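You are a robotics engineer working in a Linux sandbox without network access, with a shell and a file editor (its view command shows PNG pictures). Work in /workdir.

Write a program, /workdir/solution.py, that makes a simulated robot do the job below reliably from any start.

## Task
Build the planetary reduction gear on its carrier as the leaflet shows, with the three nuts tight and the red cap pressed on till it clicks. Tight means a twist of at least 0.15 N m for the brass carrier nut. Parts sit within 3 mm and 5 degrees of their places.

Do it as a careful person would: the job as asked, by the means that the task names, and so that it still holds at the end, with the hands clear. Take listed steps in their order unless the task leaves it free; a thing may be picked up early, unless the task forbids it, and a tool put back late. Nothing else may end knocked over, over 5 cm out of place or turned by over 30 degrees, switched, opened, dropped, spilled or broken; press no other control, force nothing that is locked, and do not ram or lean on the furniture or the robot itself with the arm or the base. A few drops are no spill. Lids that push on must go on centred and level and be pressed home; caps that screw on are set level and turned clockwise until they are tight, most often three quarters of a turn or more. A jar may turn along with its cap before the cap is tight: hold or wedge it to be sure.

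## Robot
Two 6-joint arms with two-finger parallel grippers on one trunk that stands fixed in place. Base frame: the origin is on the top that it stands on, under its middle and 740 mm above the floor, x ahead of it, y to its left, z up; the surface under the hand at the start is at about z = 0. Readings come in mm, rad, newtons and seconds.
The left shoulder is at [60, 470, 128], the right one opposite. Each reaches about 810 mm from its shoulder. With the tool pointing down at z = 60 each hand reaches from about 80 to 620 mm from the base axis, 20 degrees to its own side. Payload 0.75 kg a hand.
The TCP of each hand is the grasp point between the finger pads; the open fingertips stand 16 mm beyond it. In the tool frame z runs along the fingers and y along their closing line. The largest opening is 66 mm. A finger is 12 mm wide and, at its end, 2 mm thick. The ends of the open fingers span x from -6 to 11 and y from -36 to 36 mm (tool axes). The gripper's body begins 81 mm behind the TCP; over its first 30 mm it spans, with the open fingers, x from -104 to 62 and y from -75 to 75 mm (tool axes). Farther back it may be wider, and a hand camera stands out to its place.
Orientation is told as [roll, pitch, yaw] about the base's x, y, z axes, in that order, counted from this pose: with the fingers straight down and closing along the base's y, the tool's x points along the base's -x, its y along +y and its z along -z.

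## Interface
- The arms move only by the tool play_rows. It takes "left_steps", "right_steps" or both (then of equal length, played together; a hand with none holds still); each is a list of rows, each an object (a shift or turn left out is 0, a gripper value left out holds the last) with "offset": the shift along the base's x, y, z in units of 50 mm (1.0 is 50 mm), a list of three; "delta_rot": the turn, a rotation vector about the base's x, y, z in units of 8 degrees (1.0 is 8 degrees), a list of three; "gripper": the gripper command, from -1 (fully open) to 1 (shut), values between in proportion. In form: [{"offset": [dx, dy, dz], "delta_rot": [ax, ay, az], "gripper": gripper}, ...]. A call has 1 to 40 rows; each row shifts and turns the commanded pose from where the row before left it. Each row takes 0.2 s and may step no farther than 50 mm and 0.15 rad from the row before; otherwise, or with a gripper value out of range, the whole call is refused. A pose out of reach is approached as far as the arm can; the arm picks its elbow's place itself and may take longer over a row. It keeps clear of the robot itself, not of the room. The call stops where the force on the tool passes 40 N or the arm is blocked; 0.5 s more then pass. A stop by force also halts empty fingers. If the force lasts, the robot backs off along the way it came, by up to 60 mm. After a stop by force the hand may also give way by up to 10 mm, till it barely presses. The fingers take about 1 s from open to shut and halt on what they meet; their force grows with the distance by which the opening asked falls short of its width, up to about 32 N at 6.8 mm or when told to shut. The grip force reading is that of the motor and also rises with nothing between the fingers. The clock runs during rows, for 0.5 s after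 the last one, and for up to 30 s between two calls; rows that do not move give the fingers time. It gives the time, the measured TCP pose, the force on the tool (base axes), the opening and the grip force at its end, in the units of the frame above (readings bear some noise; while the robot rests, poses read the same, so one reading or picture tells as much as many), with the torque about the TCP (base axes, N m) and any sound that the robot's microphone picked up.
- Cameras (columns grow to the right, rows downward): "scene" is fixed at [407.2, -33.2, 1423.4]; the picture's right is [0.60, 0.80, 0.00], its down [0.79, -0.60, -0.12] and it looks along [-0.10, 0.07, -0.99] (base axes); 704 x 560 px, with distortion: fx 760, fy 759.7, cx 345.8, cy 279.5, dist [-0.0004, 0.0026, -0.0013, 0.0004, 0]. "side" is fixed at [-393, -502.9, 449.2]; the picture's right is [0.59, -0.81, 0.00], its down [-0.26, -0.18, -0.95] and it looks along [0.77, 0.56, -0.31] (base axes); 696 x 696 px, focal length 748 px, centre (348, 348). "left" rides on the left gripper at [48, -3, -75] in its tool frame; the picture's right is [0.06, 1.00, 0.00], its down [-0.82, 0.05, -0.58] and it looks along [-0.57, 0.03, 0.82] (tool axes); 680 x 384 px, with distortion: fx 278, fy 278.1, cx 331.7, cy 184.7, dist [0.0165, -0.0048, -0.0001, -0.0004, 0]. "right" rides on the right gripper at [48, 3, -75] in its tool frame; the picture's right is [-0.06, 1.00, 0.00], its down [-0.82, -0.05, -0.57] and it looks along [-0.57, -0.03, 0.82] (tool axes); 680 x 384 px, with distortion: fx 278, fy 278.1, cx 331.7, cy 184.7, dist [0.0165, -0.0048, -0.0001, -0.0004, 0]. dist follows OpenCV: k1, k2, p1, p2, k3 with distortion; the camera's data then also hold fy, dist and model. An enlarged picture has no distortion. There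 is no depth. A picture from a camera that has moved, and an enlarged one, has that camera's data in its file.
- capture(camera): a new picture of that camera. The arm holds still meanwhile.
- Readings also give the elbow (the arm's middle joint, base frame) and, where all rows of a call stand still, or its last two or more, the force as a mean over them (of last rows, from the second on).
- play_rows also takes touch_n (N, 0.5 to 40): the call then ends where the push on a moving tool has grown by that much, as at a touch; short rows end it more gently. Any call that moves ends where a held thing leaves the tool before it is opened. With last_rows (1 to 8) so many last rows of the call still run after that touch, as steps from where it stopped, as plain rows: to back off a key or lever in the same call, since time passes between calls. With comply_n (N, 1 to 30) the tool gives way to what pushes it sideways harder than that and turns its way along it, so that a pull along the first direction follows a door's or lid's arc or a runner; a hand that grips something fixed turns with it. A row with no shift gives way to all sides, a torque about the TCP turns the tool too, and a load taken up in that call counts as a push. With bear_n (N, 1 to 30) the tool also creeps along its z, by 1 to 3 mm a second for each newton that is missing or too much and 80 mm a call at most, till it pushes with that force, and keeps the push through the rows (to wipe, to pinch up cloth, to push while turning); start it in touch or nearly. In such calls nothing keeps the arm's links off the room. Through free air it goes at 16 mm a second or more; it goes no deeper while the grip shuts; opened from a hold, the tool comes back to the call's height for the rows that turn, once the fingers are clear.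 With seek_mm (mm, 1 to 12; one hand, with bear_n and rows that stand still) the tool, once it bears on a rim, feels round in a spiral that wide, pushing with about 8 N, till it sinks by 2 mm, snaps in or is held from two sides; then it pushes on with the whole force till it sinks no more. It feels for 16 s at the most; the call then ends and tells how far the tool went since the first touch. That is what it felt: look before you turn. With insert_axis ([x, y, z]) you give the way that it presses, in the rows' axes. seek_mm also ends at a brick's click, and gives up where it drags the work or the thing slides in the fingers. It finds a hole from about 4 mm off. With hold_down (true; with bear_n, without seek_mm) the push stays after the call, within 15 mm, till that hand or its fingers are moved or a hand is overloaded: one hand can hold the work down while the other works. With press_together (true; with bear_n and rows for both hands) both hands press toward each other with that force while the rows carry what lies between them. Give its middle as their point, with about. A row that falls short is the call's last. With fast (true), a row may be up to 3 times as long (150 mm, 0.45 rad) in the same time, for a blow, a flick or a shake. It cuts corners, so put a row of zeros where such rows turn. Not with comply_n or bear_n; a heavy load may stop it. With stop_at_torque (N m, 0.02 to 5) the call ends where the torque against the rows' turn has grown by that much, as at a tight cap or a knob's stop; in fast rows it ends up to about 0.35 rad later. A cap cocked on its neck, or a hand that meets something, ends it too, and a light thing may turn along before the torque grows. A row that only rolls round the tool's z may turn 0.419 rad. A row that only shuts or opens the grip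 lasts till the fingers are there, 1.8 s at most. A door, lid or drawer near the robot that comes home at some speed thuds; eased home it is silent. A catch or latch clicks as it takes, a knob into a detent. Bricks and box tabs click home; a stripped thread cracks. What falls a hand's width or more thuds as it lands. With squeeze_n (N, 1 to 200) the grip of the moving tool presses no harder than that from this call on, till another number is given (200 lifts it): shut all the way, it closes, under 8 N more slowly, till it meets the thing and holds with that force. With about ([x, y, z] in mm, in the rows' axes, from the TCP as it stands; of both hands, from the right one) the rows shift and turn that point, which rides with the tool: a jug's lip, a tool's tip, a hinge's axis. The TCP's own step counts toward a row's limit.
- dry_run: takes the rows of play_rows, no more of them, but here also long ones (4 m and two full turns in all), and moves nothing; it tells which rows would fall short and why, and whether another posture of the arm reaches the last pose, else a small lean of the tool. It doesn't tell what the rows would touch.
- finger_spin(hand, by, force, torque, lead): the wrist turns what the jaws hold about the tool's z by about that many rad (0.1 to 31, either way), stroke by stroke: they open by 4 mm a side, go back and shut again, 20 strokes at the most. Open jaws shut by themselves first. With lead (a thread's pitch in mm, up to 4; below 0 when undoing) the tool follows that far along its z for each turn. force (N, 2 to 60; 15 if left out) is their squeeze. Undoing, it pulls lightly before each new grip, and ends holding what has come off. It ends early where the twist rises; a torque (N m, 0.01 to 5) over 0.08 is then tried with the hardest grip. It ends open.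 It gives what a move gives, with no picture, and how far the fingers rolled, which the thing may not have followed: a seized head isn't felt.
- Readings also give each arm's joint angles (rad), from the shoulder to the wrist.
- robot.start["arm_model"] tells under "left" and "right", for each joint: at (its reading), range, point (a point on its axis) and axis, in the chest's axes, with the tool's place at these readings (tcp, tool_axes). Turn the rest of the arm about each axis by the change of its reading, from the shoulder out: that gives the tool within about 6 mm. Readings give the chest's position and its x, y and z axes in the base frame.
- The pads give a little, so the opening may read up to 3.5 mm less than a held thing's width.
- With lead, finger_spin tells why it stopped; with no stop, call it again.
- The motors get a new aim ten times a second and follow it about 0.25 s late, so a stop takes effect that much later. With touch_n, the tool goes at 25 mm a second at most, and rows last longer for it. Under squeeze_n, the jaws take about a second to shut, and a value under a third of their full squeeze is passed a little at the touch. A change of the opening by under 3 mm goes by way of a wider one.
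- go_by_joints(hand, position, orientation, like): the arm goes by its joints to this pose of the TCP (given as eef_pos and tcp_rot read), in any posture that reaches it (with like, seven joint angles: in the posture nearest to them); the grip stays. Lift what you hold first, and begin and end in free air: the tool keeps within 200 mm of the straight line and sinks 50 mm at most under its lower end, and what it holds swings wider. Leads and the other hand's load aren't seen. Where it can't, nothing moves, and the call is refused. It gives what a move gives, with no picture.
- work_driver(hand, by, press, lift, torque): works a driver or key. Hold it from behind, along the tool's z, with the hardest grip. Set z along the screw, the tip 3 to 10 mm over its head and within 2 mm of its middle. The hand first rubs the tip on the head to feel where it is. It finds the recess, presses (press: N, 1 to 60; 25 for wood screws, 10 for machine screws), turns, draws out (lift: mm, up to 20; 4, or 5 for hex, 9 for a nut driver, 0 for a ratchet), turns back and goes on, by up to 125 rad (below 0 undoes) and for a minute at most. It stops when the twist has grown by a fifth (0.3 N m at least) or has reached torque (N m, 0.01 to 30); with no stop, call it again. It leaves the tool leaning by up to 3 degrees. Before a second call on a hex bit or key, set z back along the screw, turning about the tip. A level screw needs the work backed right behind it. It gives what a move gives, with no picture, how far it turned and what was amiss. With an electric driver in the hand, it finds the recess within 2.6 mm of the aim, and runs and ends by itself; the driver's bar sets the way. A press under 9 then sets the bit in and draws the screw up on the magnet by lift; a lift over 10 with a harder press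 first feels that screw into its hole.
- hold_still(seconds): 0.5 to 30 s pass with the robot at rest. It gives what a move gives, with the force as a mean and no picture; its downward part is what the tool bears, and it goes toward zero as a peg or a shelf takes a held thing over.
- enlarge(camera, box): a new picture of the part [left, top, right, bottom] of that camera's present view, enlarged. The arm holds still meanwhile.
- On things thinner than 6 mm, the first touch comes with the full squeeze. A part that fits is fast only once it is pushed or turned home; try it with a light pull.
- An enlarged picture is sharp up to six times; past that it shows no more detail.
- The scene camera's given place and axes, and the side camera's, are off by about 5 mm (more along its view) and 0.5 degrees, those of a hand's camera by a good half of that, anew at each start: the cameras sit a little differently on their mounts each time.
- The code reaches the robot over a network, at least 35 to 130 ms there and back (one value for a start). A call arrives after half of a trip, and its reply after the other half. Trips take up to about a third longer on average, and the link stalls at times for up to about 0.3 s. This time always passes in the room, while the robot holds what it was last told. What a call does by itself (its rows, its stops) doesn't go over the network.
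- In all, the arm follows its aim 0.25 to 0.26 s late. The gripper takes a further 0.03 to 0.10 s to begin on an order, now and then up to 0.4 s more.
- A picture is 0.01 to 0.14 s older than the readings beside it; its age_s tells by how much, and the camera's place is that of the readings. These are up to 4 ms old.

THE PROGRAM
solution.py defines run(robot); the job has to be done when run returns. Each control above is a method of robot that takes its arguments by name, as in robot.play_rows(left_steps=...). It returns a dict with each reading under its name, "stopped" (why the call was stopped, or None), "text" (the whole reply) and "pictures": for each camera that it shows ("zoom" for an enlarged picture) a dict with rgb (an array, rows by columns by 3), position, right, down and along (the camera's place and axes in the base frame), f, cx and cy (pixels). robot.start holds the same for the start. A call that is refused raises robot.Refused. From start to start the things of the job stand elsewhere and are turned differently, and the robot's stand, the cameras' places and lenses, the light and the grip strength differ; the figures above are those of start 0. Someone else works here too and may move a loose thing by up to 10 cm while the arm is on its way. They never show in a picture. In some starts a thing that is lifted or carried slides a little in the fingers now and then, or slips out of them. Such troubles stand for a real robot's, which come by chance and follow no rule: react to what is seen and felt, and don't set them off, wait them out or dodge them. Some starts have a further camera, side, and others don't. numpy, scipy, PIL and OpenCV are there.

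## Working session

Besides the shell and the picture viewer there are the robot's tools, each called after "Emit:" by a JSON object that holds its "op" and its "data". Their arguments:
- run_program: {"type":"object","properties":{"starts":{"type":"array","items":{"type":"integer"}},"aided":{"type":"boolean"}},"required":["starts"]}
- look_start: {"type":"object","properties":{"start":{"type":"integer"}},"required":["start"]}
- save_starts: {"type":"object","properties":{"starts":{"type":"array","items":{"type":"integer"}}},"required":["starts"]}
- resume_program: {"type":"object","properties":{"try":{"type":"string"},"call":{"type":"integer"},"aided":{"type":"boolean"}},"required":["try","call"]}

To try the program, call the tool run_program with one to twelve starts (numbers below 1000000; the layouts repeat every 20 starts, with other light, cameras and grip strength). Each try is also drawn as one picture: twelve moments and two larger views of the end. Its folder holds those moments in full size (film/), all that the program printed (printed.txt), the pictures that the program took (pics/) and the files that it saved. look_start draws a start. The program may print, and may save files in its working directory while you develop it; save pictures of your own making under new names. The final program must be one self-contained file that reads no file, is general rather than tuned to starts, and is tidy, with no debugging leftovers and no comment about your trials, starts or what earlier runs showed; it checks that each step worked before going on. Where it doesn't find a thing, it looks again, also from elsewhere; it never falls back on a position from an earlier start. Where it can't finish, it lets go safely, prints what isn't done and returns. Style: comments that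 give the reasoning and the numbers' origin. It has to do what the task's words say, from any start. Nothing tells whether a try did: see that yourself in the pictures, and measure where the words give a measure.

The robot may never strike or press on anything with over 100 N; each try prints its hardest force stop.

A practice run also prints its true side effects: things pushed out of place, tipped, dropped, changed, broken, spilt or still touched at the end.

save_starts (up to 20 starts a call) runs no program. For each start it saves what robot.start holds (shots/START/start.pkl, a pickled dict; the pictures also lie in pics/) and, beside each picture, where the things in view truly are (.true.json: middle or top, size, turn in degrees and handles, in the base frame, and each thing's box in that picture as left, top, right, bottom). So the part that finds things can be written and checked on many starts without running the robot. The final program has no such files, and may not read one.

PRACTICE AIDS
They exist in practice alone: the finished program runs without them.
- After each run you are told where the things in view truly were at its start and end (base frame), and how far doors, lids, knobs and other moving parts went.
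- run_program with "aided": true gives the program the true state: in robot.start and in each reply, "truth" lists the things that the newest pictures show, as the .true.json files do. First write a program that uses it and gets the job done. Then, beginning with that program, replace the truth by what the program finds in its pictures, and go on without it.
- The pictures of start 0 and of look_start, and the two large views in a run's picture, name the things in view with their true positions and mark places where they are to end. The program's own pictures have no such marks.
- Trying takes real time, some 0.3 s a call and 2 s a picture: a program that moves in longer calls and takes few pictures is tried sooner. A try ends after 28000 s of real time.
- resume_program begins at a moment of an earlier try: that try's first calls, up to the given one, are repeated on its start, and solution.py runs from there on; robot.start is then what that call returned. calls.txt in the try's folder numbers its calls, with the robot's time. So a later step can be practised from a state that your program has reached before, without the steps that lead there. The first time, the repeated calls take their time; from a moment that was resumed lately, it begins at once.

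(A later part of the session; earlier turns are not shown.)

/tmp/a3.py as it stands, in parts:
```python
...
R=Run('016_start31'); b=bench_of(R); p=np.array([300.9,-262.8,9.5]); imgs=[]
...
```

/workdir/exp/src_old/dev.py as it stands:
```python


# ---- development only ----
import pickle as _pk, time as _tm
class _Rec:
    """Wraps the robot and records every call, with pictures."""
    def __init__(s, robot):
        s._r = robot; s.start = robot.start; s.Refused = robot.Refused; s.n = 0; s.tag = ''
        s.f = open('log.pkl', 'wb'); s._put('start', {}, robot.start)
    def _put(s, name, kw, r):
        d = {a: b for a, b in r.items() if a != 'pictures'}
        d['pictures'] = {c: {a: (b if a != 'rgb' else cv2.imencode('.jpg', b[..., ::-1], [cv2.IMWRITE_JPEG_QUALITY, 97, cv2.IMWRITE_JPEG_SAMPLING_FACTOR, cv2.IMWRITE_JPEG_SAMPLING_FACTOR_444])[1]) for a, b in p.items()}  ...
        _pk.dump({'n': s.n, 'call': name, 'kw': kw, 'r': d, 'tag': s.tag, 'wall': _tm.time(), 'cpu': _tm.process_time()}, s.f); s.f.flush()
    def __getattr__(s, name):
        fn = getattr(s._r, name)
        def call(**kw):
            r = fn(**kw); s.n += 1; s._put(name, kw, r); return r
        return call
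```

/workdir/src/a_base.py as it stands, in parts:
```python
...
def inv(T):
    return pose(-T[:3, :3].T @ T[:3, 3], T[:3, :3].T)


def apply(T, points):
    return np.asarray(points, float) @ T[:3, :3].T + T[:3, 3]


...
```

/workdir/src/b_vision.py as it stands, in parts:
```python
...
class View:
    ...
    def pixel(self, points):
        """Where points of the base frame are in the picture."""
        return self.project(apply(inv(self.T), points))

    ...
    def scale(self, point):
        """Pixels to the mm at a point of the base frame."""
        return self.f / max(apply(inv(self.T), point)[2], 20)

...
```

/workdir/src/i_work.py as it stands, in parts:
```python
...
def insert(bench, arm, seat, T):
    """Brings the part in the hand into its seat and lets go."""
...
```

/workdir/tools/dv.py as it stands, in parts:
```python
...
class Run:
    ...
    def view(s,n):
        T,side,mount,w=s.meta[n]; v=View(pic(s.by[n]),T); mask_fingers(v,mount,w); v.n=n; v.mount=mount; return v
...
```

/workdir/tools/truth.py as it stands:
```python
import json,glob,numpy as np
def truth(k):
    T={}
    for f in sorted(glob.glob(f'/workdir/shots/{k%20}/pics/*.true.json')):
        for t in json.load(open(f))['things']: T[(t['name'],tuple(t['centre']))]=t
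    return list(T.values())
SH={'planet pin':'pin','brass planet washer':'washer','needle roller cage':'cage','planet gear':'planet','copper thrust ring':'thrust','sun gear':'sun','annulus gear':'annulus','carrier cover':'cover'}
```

Emit:
{"op": "run_program", "data": {"starts": [100,103,105,108,110,112,113,115,117]}}

```text
start 100: the program ran to its end; ended at 1407 s after 787 calls; force stops 0; side effects: none; picture: runs/019_start100/film.png
truly, at the start (base frame, mm): planet pin middle [500.0, -156.0, 18.0], turned 43.0 degrees; brass planet washer middle [295.0, -5.0, 23.0], turned -90.0 degrees; needle roller cage middle [193.0, 386.0, 20.0], turned 65.0 degrees; planet gear middle [290.0, 464.0, 20.0], turned 129.0 degrees; planet pin middle [184.0, -14.0, 30.0], turned 88.0 degrees; brass planet washer middle [295.0, -63.0, 23.0], turned -90.0 degrees; needle roller cage middle [371.0, 94.0, 20.0], turned 3.0 degrees; planet gear middle [292.0, 381.0, 20.0], turned 65.0 degrees; planet pin middle [376.0, -178.0, 30.0], turned 28.0 degrees; brass planet washer middle [295.0, -121.0, 23.0], turned -90.0 degrees; needle roller cage middle [154.0, 251.0, 9.0], turned -92.0 degrees; planet gear middle [217.0, 461.0, 20.0], turned 38.0 degrees; copper thrust ring middle [420.0, 85.0, 23.0], turned -90.0 degrees; sun gear middle [420.0, 175.0, 29.0], turned -90.0 degrees; annulus gear middle [397.0, 330.0, 22.0], turned -90.0 degrees; carrier cover middle [403.0, -35.0, 30.0], turned -90.0 degrees
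truly, at the end (base frame, mm): planet pin middle [239.0, 165.0, 50.0], turned -175.0 degrees; brass planet washer middle [301.0, 129.0, 44.0], turned -154.0 degrees; needle roller cage middle [240.0, 164.0, 53.0], turned 146.0 degrees; planet gear middle [240.0, 163.0, 53.0], turned 3.0 degrees; planet pin middle [301.0, 130.0, 50.0], turned 6.0 degrees; brass planet washer middle [239.0, 165.0, 44.0], turned -70.0 degrees; needle roller cage middle [301.0, 129.0, 53.0], turned -133.0 degrees; planet gear middle [302.0, 130.0, 53.0], turned 92.0 degrees; planet pin middle [240.0, 95.0, 50.0], turned 13.0 degrees; brass planet washer middle [241.0, 95.0, 44.0], turned 43.0 degrees; needle roller cage middle [240.0, 94.0, 53.0], turned -28.0 degrees; planet gear middle [480.0, 188.0, 30.0], turned -17.0 degrees; copper thrust ring middle [260.0, 130.0, 44.0], turned 27.0 degrees; sun gear middle [260.0, 129.0, 62.0], turned 151.0 degrees; annulus gear middle [397.0, 330.0, 22.0], turned -90.0 degrees; carrier cover middle [403.0, -35.0, 30.0], turned -90.0 degrees
Setback: forced drop of the pin
Setback: the pin lies otherwise than it seemed
Setback: the pin is not in its place
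Setback: forced drop of the washer
Setback: forced drop of the cage
Setback: forced drop of the cage
Setback: forced drop of the planet
Setback: the planet is not in its place
Stopped: no planet is to be found. Not done: planet, annulus, cover, nut, nut, nut, cap
calls 787 clock 1407.4 wall 2057

start 103: the program ran to its end; ended at 446 s after 236 calls; force stops 0; side effects: none; picture: runs/019_start103/film.png
truly, at the start (base frame, mm): planet pin middle [459.0, -216.0, 30.0], turned 15.0 degrees; brass planet washer middle [345.0, -5.0, 23.0], turned -90.0 degrees; needle roller cage middle [280.0, 413.0, 20.0], turned 119.0 degrees; planet gear middle [250.0, 508.0, 17.0], turned -10.0 degrees; planet pin middle [325.0, -191.0, 30.0], turned -110.0 degrees; brass planet washer middle [345.0, -63.0, 23.0], turned -90.0 degrees; needle roller cage middle [368.0, 227.0, 20.0], turned 119.0 degrees; planet gear middle [220.0, 377.0, 18.0], turned 15.0 degrees; planet pin middle [564.0, -109.0, 18.0], turned 143.0 degrees; brass planet washer middle [345.0, -121.0, 23.0], turned -90.0 degrees; needle roller cage middle [403.0, 59.0, 20.0], turned -176.0 degrees; planet gear middle [213.0, 289.0, 15.0], turned -95.0 degrees; copper thrust ring middle [470.0, 85.0, 23.0], turned -90.0 degrees; sun gear middle [455.0, 171.0, 29.0], turned 29.0 degrees; annulus gear middle [447.0, 330.0, 22.0], turned -90.0 degrees; carrier cover middle [453.0, -35.0, 30.0], turned -90.0 degrees
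truly, at the end (base frame, mm): planet pin middle [289.0, 165.0, 50.0], turned 30.0 degrees; brass planet washer middle [345.0, -5.0, 23.0], turned -90.0 degrees; needle roller cage middle [280.0, 413.0, 20.0], turned 119.0 degrees; planet gear middle [250.0, 508.0, 16.0], turned -10.0 degrees; planet pin middle [351.0, 130.0, 50.0], turned 157.0 degrees; brass planet washer middle [345.0, -63.0, 23.0], turned -90.0 degrees; needle roller cage middle [368.0, 227.0, 20.0], turned 119.0 degrees; planet gear middle [220.0, 377.0, 18.0], turned 15.0 degrees; planet pin middle [289.0, 95.0, 50.0], turned 3.0 degrees; brass planet washer middle [345.0, -121.0, 23.0], turned -90.0 degrees; needle roller cage middle [403.0, 59.0, 20.0], turned -176.0 degrees; planet gear middle [213.0, 289.0, 15.0], turned -95.0 degrees; copper thrust ring middle [415.0, 89.0, 14.0], turned -69.0 degrees; sun gear middle [455.0, 171.0, 29.0], turned 29.0 degrees; annulus gear middle [447.0, 330.0, 22.0], turned -90.0 degrees; carrier cover middle [453.0, -35.0, 30.0], turned -90.0 degrees
Setback: forced drop of the pin
Setback: forced drop of the thrust ring
Setback: the thrust ring lies otherwise than it seemed
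Stopped: no hand can get at the thrust ring. Not done: thrust ring, washer, washer, washer, cage, cage, cage, sun, planet, planet, planet, annulus, cover, nut, nut, nut, cap
calls 236 clock 446.0 wall 926

start 105: the program ran to its end; ended at 1494 s after 799 calls; force stops 0; side effects: none; picture: runs/019_start105/film.png
truly, at the start (base frame, mm): planet pin middle [259.0, 21.0, 30.0], turned -143.0 degrees; brass planet washer middle [295.0, -5.0, 23.0], turned -90.0 degrees; needle roller cage middle [215.0, 482.0, 20.0], turned -1.0 degrees; planet gear middle [143.0, 202.0, 8.0], turned -145.0 degrees; planet pin middle [168.0, 48.0, 18.0], turned 60.0 degrees; brass planet washer middle [295.0, -63.0, 23.0], turned -90.0 degrees; needle roller cage middle [192.0, 447.0, 20.0], turned 7.0 degrees; planet gear middle [271.0, 369.0, 20.0], turned -155.0 degrees; planet pin middle [164.0, -197.0, 18.0], turned -113.0 degrees; brass planet washer middle [295.0, -121.0, 23.0], turned -90.0 degrees; needle roller cage middle [235.0, 284.0, 20.0], turned 134.0 degrees; planet gear middle [420.0, 171.0, 20.0], turned 16.0 degrees; copper thrust ring middle [420.0, 85.0, 23.0], turned -90.0 degrees; sun gear middle [324.0, 445.0, 29.0], turned 151.0 degrees; annulus gear middle [397.0, 330.0, 22.0], turned -90.0 degrees; carrier cover middle [403.0, -35.0, 30.0], turned -90.0 degrees
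truly, at the end (base frame, mm): planet pin middle [240.0, 164.0, 50.0], turned 58.0 degrees; brass planet washer middle [301.0, 129.0, 44.0], turned -157.0 degrees; needle roller cage middle [300.0, 130.0, 53.0], turned -42.0 degrees; planet gear middle [240.0, 164.0, 53.0], turned -16.0 degrees; planet pin middle [301.0, 130.0, 50.0], turned 44.0 degrees; brass planet washer middle [240.0, 165.0, 44.0], turned -82.0 degrees; needle roller cage middle [240.0, 95.0, 53.0], turned -95.0 degrees; planet gear middle [240.0, 95.0, 53.0], turned 142.0 degrees; planet pin middle [240.0, 95.0, 50.0], turned -42.0 degrees; brass planet washer middle [240.0, 95.0, 44.0], turned 19.0 degrees; needle roller cage middle [240.0, 164.0, 53.0], turned 91.0 degrees; planet gear middle [300.0, 129.0, 53.0], turned -62.0 degrees; copper thrust ring middle [260.0, 130.0, 44.0], turned 38.0 degrees; sun gear middle [260.0, 129.0, 62.0], turned 112.0 degrees; annulus gear middle [260.0, 129.0, 52.0], turned -140.0 degrees; carrier cover middle [260.0, 130.0, 71.0], turned 150.0 degrees
Setback: forced drop of the pin
Setback: forced drop of the cage
Setback: the cage is no longer where it was
Setback: forced drop of the cage
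Setback: forced drop of the cage
Setback: forced drop of the nut
Setback: forced drop of the nut
The gear is built: the three nuts are tight and the cap has clicked.
calls 799 clock 1494.0 wall 2310

start 108: the program ran to its end; ended at 1010 s after 526 calls; force stops 0; side effects: none; picture: runs/019_start108/film.png
truly, at the start (base frame, mm): planet pin middle [202.0, 50.0, 18.0], turned 101.0 degrees; brass planet washer middle [345.0, -5.0, 23.0], turned -90.0 degrees; needle roller cage middle [500.0, 238.0, 20.0], turned -55.0 degrees; planet gear middle [409.0, 462.0, 20.0], turned 104.0 degrees; planet pin middle [255.0, -148.0, 30.0], turned 103.0 degrees; brass planet washer middle [345.0, -63.0, 23.0], turned -90.0 degrees; needle roller cage middle [205.0, 163.0, 8.0], turned 55.0 degrees; planet gear middle [234.0, 459.0, 20.0], turned 45.0 degrees; planet pin middle [363.0, -177.0, 30.0], turned 169.0 degrees; brass planet washer middle [345.0, -121.0, 23.0], turned -90.0 degrees; needle roller cage middle [291.0, 496.0, 20.0], turned -45.0 degrees; planet gear middle [335.0, 432.0, 20.0], turned 161.0 degrees; copper thrust ring middle [470.0, 85.0, 23.0], turned -90.0 degrees; sun gear middle [198.0, 101.0, 17.0], turned -99.0 degrees; annulus gear middle [447.0, 330.0, 22.0], turned -90.0 degrees; carrier cover middle [453.0, -35.0, 30.0], turned -90.0 degrees
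truly, at the end (base frame, mm): planet pin middle [350.0, 130.0, 50.0], turned -45.0 degrees; brass planet washer middle [345.0, -5.0, 23.0], turned -90.0 degrees; needle roller cage middle [500.0, 238.0, 20.0], turned -55.0 degrees; planet gear middle [409.0, 462.0, 20.0], turned 104.0 degrees; planet pin middle [289.0, 166.0, 50.0], turned 63.0 degrees; brass planet washer middle [345.0, -63.0, 23.0], turned -90.0 degrees; needle roller cage middle [205.0, 163.0, 8.0], turned 55.0 degrees; planet gear middle [234.0, 459.0, 20.0], turned 45.0 degrees; planet pin middle [220.0, 54.0, 15.0], turned 180.0 degrees; brass planet washer middle [345.0, -121.0, 23.0], turned -90.0 degrees; needle roller cage middle [291.0, 496.0, 20.0], turned -45.0 degrees; planet gear middle [335.0, 432.0, 20.0], turned 161.0 degrees; copper thrust ring middle [470.0, 85.0, 23.0], turned -90.0 degrees; sun gear middle [197.0, 101.0, 17.0], turned -103.0 degrees; annulus gear middle [447.0, 330.0, 22.0], turned -90.0 degrees; carrier cover middle [453.0, -35.0, 30.0], turned -90.0 degrees
Setback: forced drop of the pin
Stopped: no pin is to be found. Not done: pin, thrust ring, washer, washer, washer, cage, cage, cage, sun, planet, planet, planet, annulus, cover, nut, nut, nut, cap
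calls 526 clock 1009.9 wall 1559

start 110: the program ran to its end; ended at 512 s after 271 calls; force stops 0; side effects: none; picture: runs/019_start110/film.png
truly, at the start (base frame, mm): planet pin middle [226.0, -23.0, 30.0], turned 74.0 degrees; brass planet washer middle [345.0, -5.0, 23.0], turned -90.0 degrees; needle roller cage middle [253.0, 327.0, 20.0], turned -68.0 degrees; planet gear middle [196.0, 306.0, 8.0], turned -2.0 degrees; planet pin middle [214.0, 198.0, 18.0], turned 24.0 degrees; brass planet washer middle [345.0, -63.0, 23.0], turned -90.0 degrees; needle roller cage middle [315.0, 453.0, 20.0], turned 86.0 degrees; planet gear middle [192.0, 374.0, 8.0], turned 95.0 degrees; planet pin middle [225.0, -254.0, 18.0], turned -13.0 degrees; brass planet washer middle [345.0, -121.0, 23.0], turned -90.0 degrees; needle roller cage middle [255.0, 432.0, 20.0], turned 54.0 degrees; planet gear middle [425.0, 431.0, 20.0], turned 94.0 degrees; copper thrust ring middle [470.0, 85.0, 23.0], turned -90.0 degrees; sun gear middle [434.0, 220.0, 29.0], turned 0.0 degrees; annulus gear middle [447.0, 330.0, 22.0], turned -90.0 degrees; carrier cover middle [453.0, -35.0, 30.0], turned -90.0 degrees
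truly, at the end (base frame, mm): planet pin middle [290.0, 165.0, 50.0], turned 19.0 degrees; brass planet washer middle [348.0, 19.0, 14.0], turned -99.0 degrees; needle roller cage middle [253.0, 327.0, 20.0], turned -68.0 degrees; planet gear middle [196.0, 306.0, 8.0], turned -2.0 degrees; planet pin middle [350.0, 130.0, 50.0], turned 3.0 degrees; brass planet washer middle [350.0, 129.0, 44.0], turned 177.0 degrees; needle roller cage middle [315.0, 453.0, 20.0], turned 86.0 degrees; planet gear middle [192.0, 374.0, 8.0], turned 95.0 degrees; planet pin middle [290.0, 95.0, 50.0], turned 20.0 degrees; brass planet washer middle [374.0, -17.0, 14.0], turned -52.0 degrees; needle roller cage middle [255.0, 432.0, 20.0], turned 54.0 degrees; planet gear middle [425.0, 431.0, 20.0], turned 94.0 degrees; copper thrust ring middle [310.0, 130.0, 44.0], turned -166.0 degrees; sun gear middle [434.0, 220.0, 29.0], turned 0.0 degrees; annulus gear middle [447.0, 330.0, 22.0], turned -90.0 degrees; carrier cover middle [453.0, -35.0, 30.0], turned -90.0 degrees
Setback: forced drop of the pin
Setback: forced drop of the washer
Setback: the washer lies otherwise than it seemed
Setback: forced drop of the washer
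Setback: the washer lies otherwise than it seemed
Stopped: no hand can get at the washer. Not done: washer, washer, cage, cage, cage, sun, planet, planet, planet, annulus, cover, nut, nut, nut, cap
calls 271 clock 512.1 wall 964

start 112: the program ran to its end; ended at 1766 s after 1001 calls; force stops 0; side effects: none; picture: runs/019_start112/film.png
truly, at the start (base frame, mm): planet pin middle [257.0, -252.0, 30.0], turned -112.0 degrees; brass planet washer middle [295.0, -55.0, 23.0], turned -90.0 degrees; needle roller cage middle [220.0, 358.0, 20.0], turned -163.0 degrees; planet gear middle [322.0, 386.0, 20.0], turned 89.0 degrees; planet pin middle [135.0, -115.0, 18.0], turned -122.0 degrees; brass planet washer middle [295.0, -113.0, 23.0], turned -90.0 degrees; needle roller cage middle [363.0, 37.0, 20.0], turned 116.0 degrees; planet gear middle [199.0, 455.0, 18.0], turned 102.0 degrees; planet pin middle [328.0, -105.0, 30.0], turned -76.0 degrees; brass planet washer middle [295.0, -171.0, 23.0], turned -90.0 degrees; needle roller cage middle [297.0, 280.0, 20.0], turned -170.0 degrees; planet gear middle [136.0, 86.0, 8.0], turned 98.0 degrees; copper thrust ring middle [420.0, 35.0, 23.0], turned -90.0 degrees; sun gear middle [375.0, 117.0, 29.0], turned -16.0 degrees; annulus gear middle [397.0, 280.0, 22.0], turned -90.0 degrees; carrier cover middle [403.0, -85.0, 30.0], turned -90.0 degrees
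truly, at the end (base frame, mm): planet pin middle [240.0, 115.0, 50.0], turned 33.0 degrees; brass planet washer middle [301.0, 81.0, 44.0], turned -149.0 degrees; needle roller cage middle [240.0, 45.0, 53.0], turned 110.0 degrees; planet gear middle [301.0, 81.0, 53.0], turned 122.0 degrees; planet pin middle [240.0, 45.0, 50.0], turned 62.0 degrees; brass planet washer middle [240.0, 115.0, 44.0], turned -82.0 degrees; needle roller cage middle [240.0, 115.0, 53.0], turned 72.0 degrees; planet gear middle [240.0, 114.0, 53.0], turned -105.0 degrees; planet pin middle [300.0, 80.0, 50.0], turned 167.0 degrees; brass planet washer middle [240.0, 46.0, 44.0], turned 112.0 degrees; needle roller cage middle [301.0, 80.0, 53.0], turned -137.0 degrees; planet gear middle [331.0, 33.0, 31.0], turned -3.0 degrees; copper thrust ring middle [260.0, 79.0, 44.0], turned -40.0 degrees; sun gear middle [260.0, 79.0, 62.0], turned -176.0 degrees; annulus gear middle [397.0, 280.0, 22.0], turned -90.0 degrees; carrier cover middle [403.0, -85.0, 30.0], turned -90.0 degrees
Setback: forced drop of the pin
Setback: forced drop of the pin
Setback: the washer has stuck on its way down
Setback: forced drop of the cage
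Setback: forced drop of the cage
Setback: the planet is not in its place
Setback: the planet is no longer where it was
Stopped: no planet is to be found. Not done: planet, annulus, cover, nut, nut, nut, cap
calls 1001 clock 1766.4 wall 2492

start 113: the program ran to its end; ended at 1448 s after 809 calls; force stops 0; side effects: none; picture: runs/019_start113/film.png
truly, at the start (base frame, mm): planet pin middle [464.0, -212.0, 30.0], turned -136.0 degrees; brass planet washer middle [295.0, -55.0, 23.0], turned -90.0 degrees; needle roller cage middle [197.0, -14.0, 20.0], turned -43.0 degrees; planet gear middle [136.0, 73.0, 8.0], turned -169.0 degrees; planet pin middle [185.0, 202.0, 30.0], turned -61.0 degrees; brass planet washer middle [295.0, -113.0, 23.0], turned -90.0 degrees; needle roller cage middle [339.0, 175.0, 20.0], turned -49.0 degrees; planet gear middle [301.0, 401.0, 20.0], turned -105.0 degrees; planet pin middle [422.0, -180.0, 30.0], turned -51.0 degrees; brass planet washer middle [295.0, -171.0, 23.0], turned -90.0 degrees; needle roller cage middle [185.0, 313.0, 20.0], turned -14.0 degrees; planet gear middle [239.0, 319.0, 20.0], turned -141.0 degrees; copper thrust ring middle [420.0, 35.0, 23.0], turned -90.0 degrees; sun gear middle [435.0, 139.0, 29.0], turned -132.0 degrees; annulus gear middle [397.0, 280.0, 22.0], turned -90.0 degrees; carrier cover middle [403.0, -85.0, 30.0], turned -90.0 degrees
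truly, at the end (base frame, mm): planet pin middle [240.0, 115.0, 50.0], turned -24.0 degrees; brass planet washer middle [295.0, -55.0, 23.0], turned -90.0 degrees; needle roller cage middle [195.0, -21.0, 24.0], turned -38.0 degrees; planet gear middle [136.0, 73.0, 8.0], turned -169.0 degrees; planet pin middle [300.0, 80.0, 50.0], turned 38.0 degrees; brass planet washer middle [295.0, -113.0, 23.0], turned -90.0 degrees; needle roller cage middle [339.0, 175.0, 20.0], turned -49.0 degrees; planet gear middle [301.0, 401.0, 20.0], turned -105.0 degrees; planet pin middle [187.0, -38.0, 26.0], turned 124.0 degrees; brass planet washer middle [295.0, -171.0, 23.0], turned -90.0 degrees; needle roller cage middle [185.0, 313.0, 20.0], turned -14.0 degrees; planet gear middle [239.0, 319.0, 20.0], turned -141.0 degrees; copper thrust ring middle [420.0, 35.0, 23.0], turned -90.0 degrees; sun gear middle [435.0, 139.0, 29.0], turned -132.0 degrees; annulus gear middle [397.0, 280.0, 22.0], turned -90.0 degrees; carrier cover middle [403.0, -85.0, 30.0], turned -90.0 degrees
Setback: forced drop of the pin
Setback: forced drop of the pin
Setback: the pin is no longer where it was
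Stopped: no pin is to be found. Not done: pin, thrust ring, washer, washer, washer, cage, cage, cage, sun, planet, planet, planet, annulus, cover, nut, nut, nut, cap
calls 809 clock 1447.8 wall 2275

start 115: the program ran to its end; ended at 1827 s after 931 calls; force stops 0; side effects: none; picture: runs/019_start115/film.png
truly, at the start (base frame, mm): planet pin middle [430.0, -228.0, 30.0], turned 24.0 degrees; brass planet washer middle [345.0, -5.0, 23.0], turned -90.0 degrees; needle roller cage middle [207.0, 162.0, 8.0], turned -171.0 degrees; planet gear middle [342.0, 489.0, 20.0], turned 79.0 degrees; planet pin middle [194.0, 77.0, 18.0], turned -83.0 degrees; brass planet washer middle [345.0, -63.0, 23.0], turned -90.0 degrees; needle roller cage middle [213.0, 404.0, 8.0], turned 71.0 degrees; planet gear middle [342.0, 279.0, 20.0], turned -16.0 degrees; planet pin middle [203.0, 41.0, 18.0], turned -35.0 degrees; brass planet washer middle [345.0, -121.0, 23.0], turned -90.0 degrees; needle roller cage middle [202.0, 284.0, 8.0], turned -79.0 degrees; planet gear middle [236.0, 497.0, 20.0], turned -103.0 degrees; copper thrust ring middle [470.0, 85.0, 23.0], turned -90.0 degrees; sun gear middle [446.0, 219.0, 29.0], turned 159.0 degrees; annulus gear middle [447.0, 330.0, 22.0], turned -90.0 degrees; carrier cover middle [453.0, -35.0, 30.0], turned -90.0 degrees
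truly, at the end (base frame, mm): planet pin middle [289.0, 165.0, 50.0], turned -146.0 degrees; brass planet washer middle [349.0, 130.0, 44.0], turned 177.0 degrees; needle roller cage middle [290.0, 95.0, 53.0], turned -63.0 degrees; planet gear middle [290.0, 164.0, 53.0], turned -87.0 degrees; planet pin middle [350.0, 130.0, 50.0], turned 39.0 degrees; brass planet washer middle [290.0, 165.0, 44.0], turned -82.0 degrees; needle roller cage middle [290.0, 164.0, 53.0], turned -22.0 degrees; planet gear middle [350.0, 130.0, 53.0], turned 71.0 degrees; planet pin middle [290.0, 95.0, 50.0], turned -57.0 degrees; brass planet washer middle [290.0, 95.0, 44.0], turned 33.0 degrees; needle roller cage middle [351.0, 130.0, 53.0], turned -111.0 degrees; planet gear middle [290.0, 95.0, 53.0], turned 139.0 degrees; copper thrust ring middle [310.0, 130.0, 44.0], turned -50.0 degrees; sun gear middle [310.0, 129.0, 62.0], turned -83.0 degrees; annulus gear middle [311.0, 129.0, 52.0], turned 11.0 degrees; carrier cover middle [309.0, 130.0, 71.0], turned -89.0 degrees
Setback: forced drop of the pin
Setback: forced drop of the pin
Setback: the cage is not in its place
Setback: the planet is not in its place
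Setback: forced drop of the planet
Setback: forced drop of the cover
Setback: forced drop of the nut
The gear is built: the three nuts are tight and the cap has clicked.
calls 931 clock 1827.0 wall 2604

start 117: the program ran to its end; ended at 699 s after 328 calls; force stops 0; side effects: none; picture: runs/019_start117/film.png
truly, at the start (base frame, mm): planet pin middle [280.0, -192.0, 30.0], turned 131.0 degrees; brass planet washer middle [345.0, -5.0, 23.0], turned -90.0 degrees; needle roller cage middle [401.0, 191.0, 20.0], turned 45.0 degrees; planet gear middle [181.0, 255.0, 8.0], turned 121.0 degrees; planet pin middle [452.0, -111.0, 30.0], turned -106.0 degrees; brass planet washer middle [345.0, -63.0, 23.0], turned -90.0 degrees; needle roller cage middle [353.0, 466.0, 20.0], turned 113.0 degrees; planet gear middle [194.0, 368.0, 8.0], turned 57.0 degrees; planet pin middle [513.0, -190.0, 30.0], turned 147.0 degrees; brass planet washer middle [345.0, -121.0, 23.0], turned -90.0 degrees; needle roller cage middle [214.0, 478.0, 8.0], turned -76.0 degrees; planet gear middle [268.0, 257.0, 20.0], turned 58.0 degrees; copper thrust ring middle [470.0, 85.0, 23.0], turned -90.0 degrees; sun gear middle [341.0, 374.0, 29.0], turned 92.0 degrees; annulus gear middle [447.0, 330.0, 22.0], turned -90.0 degrees; carrier cover middle [453.0, -35.0, 30.0], turned -90.0 degrees
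truly, at the end (base frame, mm): planet pin middle [290.0, 95.0, 50.0], turned 130.0 degrees; brass planet washer middle [355.0, 32.0, 14.0], turned -21.0 degrees; needle roller cage middle [401.0, 191.0, 20.0], turned 45.0 degrees; planet gear middle [181.0, 255.0, 8.0], turned 121.0 degrees; planet pin middle [289.0, 165.0, 50.0], turned -154.0 degrees; brass planet washer middle [350.0, 130.0, 44.0], turned -178.0 degrees; needle roller cage middle [353.0, 466.0, 20.0], turned 113.0 degrees; planet gear middle [194.0, 368.0, 8.0], turned 57.0 degrees; planet pin middle [351.0, 130.0, 50.0], turned -98.0 degrees; brass planet washer middle [289.0, 165.0, 44.0], turned -94.0 degrees; needle roller cage middle [214.0, 478.0, 8.0], turned -76.0 degrees; planet gear middle [268.0, 257.0, 20.0], turned 58.0 degrees; copper thrust ring middle [310.0, 131.0, 44.0], turned 97.0 degrees; sun gear middle [341.0, 374.0, 29.0], turned 92.0 degrees; annulus gear middle [447.0, 330.0, 22.0], turned -90.0 degrees; carrier cover middle [453.0, -35.0, 30.0], turned -90.0 degrees
Setback: forced drop of the pin
Setback: forced drop of the pin
Setback: forced drop of the washer
Setback: the washer lies otherwise than it seemed
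Stopped: no hand can get at the washer. Not done: washer, cage, cage, cage, sun, planet, planet, planet, annulus, cover, nut, nut, nut, cap
calls 328 clock 699.4 wall 1125
```

```bash
cd /workdir; for s in 103 110 117; do echo == $s; grep -A14 "FORCED DROP \(thrust\|washer\)" runs/019_start$s/out.txt | cut -c1-220; done;  echo == 100; grep -A24 "FORCED DROP \(thrust\|washer\)" runs/019_start100/out.txt | cut -c1-220
```

```text
== 103
224 FORCED DROP thrust ring 8 15 [ 28.94 -15.53  56.88] 0.0
224 SETBACK forced drop of the thrust ring
231 enter v231 thrust ring [416.2  87.5  20.9] t0 q0.66 s0.72 w7.9
231 plan thrust ring 3.75 [416.22  87.54  20.95] left
233 identify v233 thrust ring [419.4  86.6  13.1] t0 q0.65 s0.72 w7.8
233 SETBACK the thrust ring lies otherwise than it seemed
236 ==== end clock 446.0 wall 926 cpu 151
== 110
219 FORCED DROP washer 9 24 [ 43.58 -65.89  65.01] 0.0
219 SETBACK forced drop of the washer
225 enter v223 washer [349.2  13.4  20.5] t0 q0.65 s0.72 w6.6
225 plan washer 3.94 [349.2   13.43  20.46] left
227 identify v227 washer [353.4  12.6  12.8] t0 q0.82 s0.86 w10.0
227 SETBACK the washer lies otherwise than it seemed
230 plan washer 4.35 [347.37 -70.37  21.9 ] left
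232 identify v232 washer [349.3 -69.   21.4] t0 q0.85 s0.88 w10.1
232 grasp left washer 0.59 41 tilt 17.82 slant 18.0 [-1.03  1.01  0.8  -0.12  1.12 -2.55]
235   settle [ 0.26  0.2  -0.12]
236   shut 25.8 [-0.3  -0.21 -0.08]
238 insert left washer tilt 17.93 [-0.77  0.77  1.03 -0.15  1.63 -0.71] [-0.43  0.1  -0.35]
239   hold v239 washer 0.7 0.54 0.62 [-0.03 -0.12  0.08  0.    1.59 -0.  ]
240   carrier v240 0.78 0.47 [-0.16  0.43  0.02 -0.06  0.01  0.  ]
241   settle [ 0.52 -0.02  1.13]
--
259 FORCED DROP washer 46 48 [  35.43 -108.99   80.67] 0.0
259 SETBACK forced drop of the washer
265 enter v263 washer [379.4 -21.5  19.5] t0 q0.71 s0.76 w7.4
265 plan washer 4.69 [379.37 -21.49  19.47] left
267 identify v267 washer [379.7 -23.2  12.8] t0 q0.75 s0.80 w8.7
267 SETBACK the washer lies otherwise than it seemed
271 ==== end clock 512.1 wall 964 cpu 137
== 117
286 FORCED DROP washer 12 35 [ 45.26 -72.29  60.62] 0.0
286 SETBACK forced drop of the washer
292 enter v290 washer [353.   34.4  19.6] t0 q0.76 s0.80 w9.1
292 plan washer 3.92 [353.01  34.43  19.62] left
294 identify v294 washer [352.7  32.8  13. ] t0 q0.82 s0.88 w10.1
294 SETBACK the washer lies otherwise than it seemed
296 plan washer 4.15 [343.69 -62.07  21.55] left
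298 identify v298 washer [342.8 -61.9  22.1] t0 q0.82 s0.85 w10.0
298 grasp left washer 1.02 41 tilt 8.59 slant 9.0 [-1.05  1.1   0.57 -0.09  1.31 -2.59]
301   settle [ 0.64 -0.1   0.6 ]
302   shut 26.0 [-0.87  2.11 -4.69]
304 insert left washer tilt 8.35 [-0.81  0.64  1.22 -0.11  1.36 -0.8 ] [0.67 0.64 0.01]
305   hold v305 washer 0.81 0.68 0.74 [-0.38  0.26  0.19  0.54 -0.68  0.02]
306   carrier v306 0.77 0.47 [-0.2   0.14 -0.01 -0.    0.05 -0.  ]
307   settle [0.19 0.04 0.33]
--
323 FORCED DROP washer 22 23 [-21.06  36.9   36.37] 0.0
327   carrier v327 0.8 0.4 [-0.6   0.17  0.47 -0.02  0.15  0.01]
327 confirm v327 washer 0.93 0.4 1 [-0.24  0.23 -0.56 -0.09 -0.09 -0.  ]
327 ==== step 6 washer clock 693.9 wall 1121 cpu 173
328 ==== end clock 699.4 wall 1125 cpu 174
== 100
296 FORCED DROP washer 5 21 [  33.21 -144.98   77.99] 0.0
296 SETBACK forced drop of the washer
303 enter v301 washer [294.7 -66.6  21.2] t0 q0.64 s0.70 w6.3
303 plan washer 4.34 [294.74 -66.61  21.18] left
306 identify v306 washer [295.2 -65.2  22. ] t0 q0.73 s0.77 w8.3
306 grasp left washer 0.56 41 tilt 17.63 slant -18.0 [-1.15  0.89  1.   -0.02  0.94  0.15]
309   settle [ 0.81  1.83 -1.21]
310   settle [ 0.31  0.62 -0.7 ]
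311   shut 25.6 [ 0.32  0.22 -1.  ]
313 insert left washer tilt 17.89 [-1.05  0.1   2.    0.02  0.73  0.04] [-1.31  0.99 -0.  ]
314   hold v314 washer 0.8 0.75 0.77 [ 0.33  0.18 -0.02 -0.24 -0.61 -0.  ]
315   carrier v315 0.69 0.52 [ 0.21 -0.12  0.61  0.08 -0.07  0.01]
316   settle [ 0.22  0.04 -0.78]
317   stage 22.0 0 [-0.2  -0.02 -0.89]
318   stage 12.42 0 [-0.94  2.21 -3.21]
319   stage 2.83 0 [-0.54  0.16  0.46]
323   carrier v323 0.7 0.65 [ 0.25 -0.15  0.42  0.07 -0.06 -0.  ]
323 confirm v323 washer 0.77 0.76 1 [-0.41 -0.52  0.02 -0.24 -0.21 -0.  ]
323 ==== step 6 washer clock 615.0 wall 1097 cpu 154
323 plan washer 4.44 [ 293.88 -121.     20.66] left
325 identify v325 washer [ 298.7 -123.    21.9] t0 q0.84 s0.88 w10.1
325 grasp left washer 1.25 41 tilt 17.79 slant 18.0 [-1.18  1.11  0.59 -0.05  1.13 -2.9 ]
328   settle [ 0.43 -0.75  2.63]
329   settle [-1.36  0.54 -3.28]
330   settle [-0.46  1.14 -3.37] gave up
```

```bash
cd /workdir; grep -h "FORCED DROP" runs/019_start*/out.txt | wc -l; for s in 100 112 115; do echo == $s; grep -A5 "FORCED DROP \(planet\)" runs/019_start$s/out.txt | cut -c1-200; done; for s in 108 113; do echo == $s; grep -A1000 "FORCED DROP pin" runs/019_start$s/out.txt | grep -v "settle\|stage\|dry" | tail -22| cut -c1-200; done
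```

```text
40
== 100
486 FORCED DROP planet 18 20 [39.42 -1.23 45.45] 0.0
490   carrier v490 0.78 0.51 [ 0.13  0.12  0.2  -0.03  0.02  0.09]
490   gear sun 0.73 0.57 [-0.2   0.38  0.25  0.46  0.17  0.43]
490 confirm v490 planet 0.55 0.53 8 [ 0.14  0.82  3.01 -0.08  1.9  -1.19]
492   carrier v492 0.69 0.57 [-0.01 -0.04  0.3  -0.02 -0.    0.12]
492   gear sun 0.61 0.9 [-0.37 -0.08  0.4   0.24  0.54 -0.21]
--
504 FORCED DROP planet 15 35 [ 44.11 175.73  60.92] 0.0
504 SETBACK forced drop of the planet
510 enter v510 planet [308.8 362.   20.8] t0 q0.85 s0.88 w10.2
510 plan planet 5.79 [308.79 362.    20.79] left
512 identify v512 planet [308.7 362.3  20.5] t0 q0.83 s0.90 w9.6
512 grasp left planet 0.54 53.6 tilt 18.22 slant -18.0 [-0.59  0.02  2.32  0.42  0.61 -1.09]
--
543 FORCED DROP planet 25 32 [-20.36 -35.2   63.08] 0.0
546   carrier v546 0.81 0.46 [ 0.21 -0.31  0.2   0.14 -0.05  0.04]
546   gear sun 0.86 0.56 [ 0.49  0.81  0.22  0.2   0.02 -0.24]
546   gear planet 0.88 0.08 [ 0.1  -0.68  0.02  0.04  0.02  0.73]
546   gear planet 0.91 0.07 [ 0.63  0.33 -0.03 -0.01  0.05 -0.8 ]
546 confirm v546 planet 0.18 0.64 8 [ 0.28 -0.37 -4.48  0.57  0.07 -7.35]
== 112
580 FORCED DROP planet 12 18 [39.74  1.44 52.59] 0.0
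584   carrier v584 0.79 0.51 [-0.41 -0.11 -0.14 -0.06  0.16 -0.03]
584   gear sun 0.8 0.55 [ -0.01  -0.19   0.25  -0.12  -0.07 -17.86]
584 confirm v584 planet 0.18 0.56 8 [ 0.79 -0.69 -4.55  1.91  2.64  0.51]
586   carrier v586 0.69 0.49 [-0.35 -0.28  0.08 -0.08  0.1  -0.06]
586   gear sun 0.66 0.81 [-0.3  -0.43  0.24 -0.67  0.25 -0.17]
== 115
444 FORCED DROP planet 8 17 [38.27  4.88 68.97] 0.0
447   carrier v447 0.79 0.52 [-0.13 -0.18 -0.21  0.02  0.08 -0.05]
447   gear sun 0.77 0.56 [-0.1  -0.05  0.33 -0.2   0.16  0.15]
447 confirm v447 planet 0.18 0.62 8 [ 0.36  0.41 -3.36 -1.13  2.51 -0.52]
449   carrier v449 0.7 0.5 [-0.23 -0.65 -0.01 -0.06  0.09  0.04]
449   gear sun 0.6 0.82 [ 0.38 -0.47  0.22 -0.64 -0.29 -0.32]
--
548 FORCED DROP planet 13 34 [ 37.41 234.06  87.14] 0.0
548 SETBACK forced drop of the planet
551   dry ok
555 enter v553 planet [311.8 434.5  20.2] t0 q0.84 s0.87 w9.4
555 plan planet 5.31 [311.77 434.54  20.15] left
557 identify v557 planet [313.5 434.4  19.5] t0 q0.78 s0.84 w9.2
== 108
501 identify v501 nut [ 706.9 -371.8    9.1] t94 q0.17 s0.29 w-1.0 | pin [ 714.9 -374.9    4.9] t93 q0.11 s0.18 w-1.5
501 doubtful v431 pin [ 531.  -120.9    6. ] t89 q0.37 s0.36 w1.1
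503 identify v503 cage [ 527.5 -134.4   20.8] t93 q0.04 s0.08 w-2.3
503 doubtful v449 pin [ 360.3 -328.3    6.2] t88 q0.35 s0.39 w-0.2
505 identify v505 pin [ 355.5 -317.9    6.1] t87 q0.15 s0.19 w-1.1 | pin [ 354.5 -317.7   18. ] t0 q0.09 s0.16 w-1.6
505 doubtful v489 pin [234.2 496.7  18. ] t87 q0.30 s0.53 w-0.3
509 identify v509 nut [227.4 496.3  22.5] t94 q0.21 s0.41 w-0.5 | cage [228.4 494.2  21.5] t91 q0.11 s0.20 w-1.5
509 doubtful v456 pin [542.4 311.6   6. ] t90 q0.21 s0.40 w-0.6
511 identify v511 pin [541.5 318.9   6.2] t90 q0.16 s0.30 w-1.0 | socket [536.7 323.4  12.9] t51 q0.09 s0.16 w-1.5
511 doubtful v474 pin [507.7 489.1  18. ] t91 q0.20 s0.40 w-0.9
513 identify v513 pin [507.9 489.4  18.3] t90 q0.14 s0.27 w-1.2 | nut [501.2 497.5  22.5] t96 q0.11 s0.20 w-1.4
513 doubtful v462 pin [240.2 158.4  18. ] t90 q0.20 s0.36 w-1.0
515 identify v515 pin [237.1 156.9  31.9] t0 q0.05 s0.09 w-2.1 | washer [237.6 147.6  51.7] t40 q0.07 s0.13 w-2.8
515 doubtful v420 pin [244.3 109.   46.9] t89 q0.29 s0.19 w-1.0
517 identify v517 nut [251.7  98.   51.7] t99 q0.11 s0.21 w-1.6 | pin [242.5 106.6  17.8] t88 q0.09 s0.16 w-1.7
517 doubtful v445 pin [ 310.1 -329.1    6. ] t90 q0.23 s0.37 w-1.2
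520 identify v520 pin [ 311.4 -331.6    5.6] t88 q0.15 s0.29 w-1.0 | pin [ 298.3 -331.7   17.9] t1 q0.10 s0.18 w-1.6
520 doubtful v462 pin [284.1 198.9  18. ] t89 q0.25 s0.49 w-1.2
523 identify v523 pin [284.4 200.   17.9] t88 q0.11 s0.21 w-1.6 | pin [278.1 208.   29. ] t0 q0.07 s0.13 w-1.9
523 doubtful v462 pin [332.9 199.6  18. ] t89 q0.25 s0.48 w-1.2
525 identify v525 pin [333.3 200.7  17.9] t88 q0.08 s0.16 w-1.8 | pin [342.5 207.7  31. ] t1 q0.06 s0.11 w-1.9
526 ==== end clock 1009.9 wall 1559 cpu 356
== 113
778 identify v778 cage [ 406.6 -383.1    9.3] t87 q0.15 s0.23 w-1.2 | nut [ 407.  -383.7   10.3] t100 q0.15 s0.29 w-1.3
778 doubtful v749 pin [470.3 430.7  18. ] t91 q0.21 s0.42 w-0.8
781 identify v781 pin [470.7 430.   17.6] t90 q0.18 s0.35 w-0.7 | pin [458.5 440.9  17.8] t89 q0.15 s0.30 w-1.0
781 doubtful v721 pin [ 345.2 -333.1    6.1] t89 q0.33 s0.39 w-1.0
784 identify v784 cage [ 334.5 -332.5    9.1] t95 q0.20 s0.38 w-0.7 | pin [ 333.9 -330.8    6.2] t89 q0.15 s0.29 w-1.0
784 doubtful v767 pin [196.9 454.1   5.6] t90 q0.24 s0.12 w-1.0
788 identify v788 nut [196.9 443.9  22.3] t94 q0.23 s0.45 w-0.2 | cage [187.  441.7  21.5] t91 q0.12 s0.23 w-1.4
788 doubtful v718 pin [ 314.3 -374.1    5.9] t90 q0.28 s0.39 w-1.0
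792 identify v792 nut [ 313.4 -370.9   10.4] t89 q0.13 s0.25 w-1.4 | pin [ 310.1 -377.3    6.1] t90 q0.09 s0.16 w-1.7
792 doubtful v767 pin [ 90.3 370.6   5.9] t90 q0.23 s0.43 w-1.1
796 identify v796 pin [ 92.3 369.6   6. ] t90 q0.15 s0.30 w-1.0 | nut [105.  372.4  10.5] t97 q0.06 s0.09 w-1.9
796 doubtful v725 pin [ 426.4 -406.3    6.1] t89 q0.28 s0.37 w-1.4
799 identify v799 nut [ 425.8 -403.3   10.4] t97 q0.14 s0.22 w-1.1 | pin [ 429.9 -414.6    6. ] t89 q0.10 s0.17 w-1.6
799 doubtful v718 pin [ 336.8 -446.8    5.8] t88 q0.28 s0.33 w-1.4
801 identify v801 pin [ 338.2 -441.7    6. ] t89 q0.06 s0.10 w-2.1 | cage [ 328.3 -447.5    9.1] t87 q0.07 s0.10 w-2.4
801 doubtful v736 pin [236.6 139.5  46.9] t89 q0.26 s0.18 w-1.4
804 identify v804 
804 doubtful v736 pin [199.3 103.2  17.9] t90 q0.27 s0.50 w-1.5
806 identify v806 washer [193.4  98.9  48.5] t39 q0.09 s0.15 w-2.6 | thrust ring [192.5  93.6  53.7] t42 q0.07 s0.12 w-3.2
806 doubtful v736 pin [289.5 144.2  18. ] t90 q0.21 s0.43 w-1.6
808 identify v808 
809 ==== end clock 1447.8 wall 2275 cpu 646
```

```bash
cd /workdir; cat tools/v.py tools/lg.py; cat /tmp/s2.py; ls runs/019_start108/film
```

```text
import sys; sys.path.insert(0,'/workdir/tools')
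from dv import *
K={k.name:k.shape for k in KIT}; K['carrier']=CARRIER
R=Run(sys.argv[1]); cols=int(sys.argv[2]); mode=sys.argv[3]; imgs=[]
for n in map(int,sys.argv[4:]):
    v=R.view(n)
    img=draw(v,[(K[name],v.T@T,text) for name,T,text in R.marks.get(n,[])]) if mode=='m' else v.rgb.copy()
    cv2.putText(img,str(n),(4,16),0,.55,(255,255,0),1,cv2.LINE_AA); imgs.append(img)
while len(imgs)%cols: imgs.append(imgs[0]*0)
cv2.imwrite('/workdir/view/a.png',np.vstack([np.hstack(imgs[i:i+cols]) for i in range(0,len(imgs),cols)])[...,::-1])
import pickle,cv2,numpy as np
def load(run,decode=True):
    out=[]
    with open(f'/workdir/runs/{run}/log.pkl','rb') as f:
        while True:
            try: d=pickle.load(f)
            except (EOFError,pickle.UnpicklingError): break
            out.append(d)
    last={}
    for d in out:
        if 'left_eef_pos' in d['r']: last=d['r']
        d['state']=last
    return out
def pic(d,name=None):
    ps=d['r']['pictures']
    p=dict(ps[name] if name else next(iter(ps.values())))
    p['rgb']=np.ascontiguousarray(cv2.imdecode(p['rgb'],1)[...,::-1]); return p
def pics(L): return [d for d in L[1:] if d['r'].get('pictures') and d['call'] in('capture','enlarge')]
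exec(open('/workdir/tools/dv.py').read())
from truth import truth
import time, os
def bench_of(R):
    r=Rb(); r.start=dict(R.L[0]['r']); r.start['pictures']={n:pic(R.L[0],n) for n in R.L[0]['r']['pictures']}
    b=Bench([Arm(r,x) for x in('left','right')]); f=f'/workdir/runs/{R.name}/'
    st=pickle.load(open(f+'state00.pkl','rb')); b.carrier=st['carrier']; b.leaflet,b.leaflet_width=st.get('leaflet',(b.leaflet,b.leaflet_width)); return b
if __name__ == '__main__':
  for name in sys.argv[1:]:
    R = Run(name); k = int(name.split('start')[1]); b = bench_of(R)
    ly = [np.array(t['centre'], float) for t in truth(k) if t['name'] == 'planet pin' and t['centre'][2] < 8]
    print(name, ly); t0 = time.time(); c = 0
    for n in R.meta:
        if n < 42 or n > 300 or ' ' in R.by[n]['tag'] and int(R.by[n]['tag'].split()[0]) > 2: continue
        v = R.view(n)
        for p in ly:
            uv = v.pixel(p)
            if (uv > 20).all() and (uv < v.size - 20).all() and not v.blind[int(uv[1]), int(uv[0])] and apply(inv(v.T), p)[2] > 0:
                cl, T = streak(v, np.r_[p[:2] + (3, -4), 10.5], 12); c += 1
                ss = [s for s in lying_pins(b, v, p + (3, -4, 0), 12) if s.middle[2] < 10]
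                print(n, 'scale %.1f' % v.scale(p), 'clear %.2f' % cl, T is not None and T[:2, 3] - p[:2], *['| q%.2f s%.2f %s %d' % (s.quality, s.score, s.middle - p, heading(s.T[:, 2]) / DEG) for s in ss])
00_0s.png
01_25s.png
02_64s.png
03_93s.png
04_149s.png
05_220s.png
06_290s.png
07_430s.png
08_535s.png
09_683s.png
10_936s.png
11_1010s.png
```

```bash
cd /workdir; cat tools/dv.py; cat > tools/at.py <<'EOF'
"""at.py RUN,x,y,z,after ... : crops of the views that show a point best"""
import sys; sys.path.insert(0,'/workdir/tools')
from dv import *
rows=[]
for a in sys.argv[1:]:
    name,x,y,z,after=a.split(','); R=Run(name); p=np.array([x,y,z],float); c=[]
    for n,m in R.meta.items():
        if n<int(after): continue
        v=R.view(n); uv=v.pixel(p)
        if (uv>25).all() and (uv<v.size-25).all() and not v.blind[int(uv[1]),int(uv[0])] and apply(inv(v.T),p)[2]>0:
            h=40*v.scale(p); M=np.array([[150/h,0,150-uv[0]*150/h],[0,150/h,150-uv[1]*150/h]])
            img=cv2.warpAffine(v.rgb,M,(300,300),flags=cv2.INTER_CUBIC); cv2.putText(img,'%s v%d %.1f'%(name[-3:],n,v.scale(p)),(4,16),0,.5,(255,255,0),1,cv2.LINE_AA)
            c.append((v.scale(p),n,img))
    c=sorted(sorted(c,key=lambda t:-t[0])[:5],key=lambda t:t[1]); rows.append(np.hstack([t[2] for t in c]+[np.zeros((300,300,3),np.uint8)]*(5-len(c))))
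cv2.imwrite('/workdir/view/a.png',np.vstack(rows)[...,::-1])
EOF
grep "FORCED DROP" runs/019_start108/out.txt runs/019_start113/out.txt
```

```text
# offline access to a dev run: views with true poses, marks, drawing
import sys,pickle,glob; sys.path.insert(0,'/workdir/tools')
for _f in sorted(glob.glob('/workdir/src/[a-z]_*.py'))+['/workdir/src/dev.py']: exec(compile(open(_f).read(),_f,'exec'))
from lg import load,pic; from mont import mont
class Rb: pass
class Run:
    def __init__(s,name):
        s.name=name; s.L=load(name); s.meta={}; s.marks={}
        with open(f'/workdir/runs/{name}/views.pkl','rb') as f:
            while True:
                try: m=pickle.load(f)
                except (EOFError,pickle.UnpicklingError): break
                if m[0]=='view': s.meta[m[1]]=m[2:]
                elif m[0]=='mark': s.marks.setdefault(m[1],[]).append(m[2:])
        s.by={d['n']:d for d in s.L}
    def tagged(s,tag): return [n for n in s.meta if tag in s.by[n]['tag']]
    def view(s,n):
        T,side,mount,w=s.meta[n]; v=View(pic(s.by[n]),T); mask_fingers(v,mount,w); v.n=n; v.mount=mount; return v
    def bench(s):
        r=Rb(); r.start=dict(s.L[0]['r']); r.start['pictures']={n:pic(s.L[0],n) for n in s.L[0]['r']['pictures']}
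        b=Bench([Arm(r,x) for x in('left','right')]); b.carrier=pickle.load(open(f'/workdir/runs/{s.name}/carrier.pkl','rb')); return b
def draw(v,items,blind=False):
    img=v.rgb.copy()
    if blind: img[v.blind>0]=img[v.blind>0]//2+np.array([60,0,60],np.uint8)
    for k,(shape,T,text) in enumerate(items):
        c=[(0,255,0),(0,255,255),(255,0,255),(255,120,0)][k%4]; C=inv(v.T)@T
        for p in v.outline(shape,C,True)[2]: cv2.circle(img,tuple(np.round(p*16).astype(int)),9,c,-1,cv2.LINE_AA,4)
        if text: p=np.clip(v.project(C[:3,3])+(12,-12),(0,28),(560,375)); cv2.putText(img,text,tuple(p.astype(int)),0,.55,c,1,cv2.LINE_AA)
    return img
runs/019_start108/out.txt:161 FORCED DROP pin 24 33 [-39.39 -44.46  39.91] 0.0
runs/019_start113/out.txt:136 FORCED DROP pin 5 23 [ 145.11 -188.62   79.44] 0.0
runs/019_start113/out.txt:188 FORCED DROP pin 13 19 [-25.3  -42.75  39.63] 0.0
```

```bash
cd /workdir; python tools/at.py 019_start108,220,54,15,162 019_start113,187,-38,26,189 019_start100,480,188,30,544 019_start112,331,33,31,581; grep -A8 "FORCED DROP pin" runs/019_start113/out.txt | cut -c1-180 | tail -9;  grep -A8 "FORCED DROP pin" runs/019_start108/out.txt | cut -c1-180 | tail -9
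```

```text
188 FORCED DROP pin 13 19 [-25.3  -42.75  39.63] 0.0
188 SETBACK forced drop of the pin
195 doubtful v193 pin [196.3 -43.4  17.9] t89 q0.36 s0.45 w0.1
198 identify v198 pin [192.7 -40.7  18.9] t87 q0.26 s0.31 w0.1 | nut [196.9 -36.1  22.5] t96 q0.09 s0.16 w-1.5
198 doubtful v193 pin [201.3  68.6  47. ] t89 q0.34 s0.21 w-0.5
201 identify v201 
236   dry ok
239   dry ok
241 doubtful v204 pin [194.5 -41.9  18. ] t88 q0.34 s0.44 w-0.1
161 FORCED DROP pin 24 33 [-39.39 -44.46  39.91] 0.0
161 SETBACK forced drop of the pin
168 doubtful v168 pin [334.7 199.9  17.9] t95 q0.29 s0.57 w0.2
170 identify v170 
205   dry ok
208   dry ok
210 doubtful v181 pin [ 512.1 -242.     6. ] t90 q0.38 s0.31 w0.9
213 identify v213 pin [ 503.9 -242.1    6.2] t90 q0.27 s0.18 w0.2 | cage [ 508.4 -234.3   21.3] t87 q0.11 s0.21 w-1.6
213 doubtful v185 pin [ 361.9 -315.     5.8] t87 q0.33 s0.38 w-0.7
```

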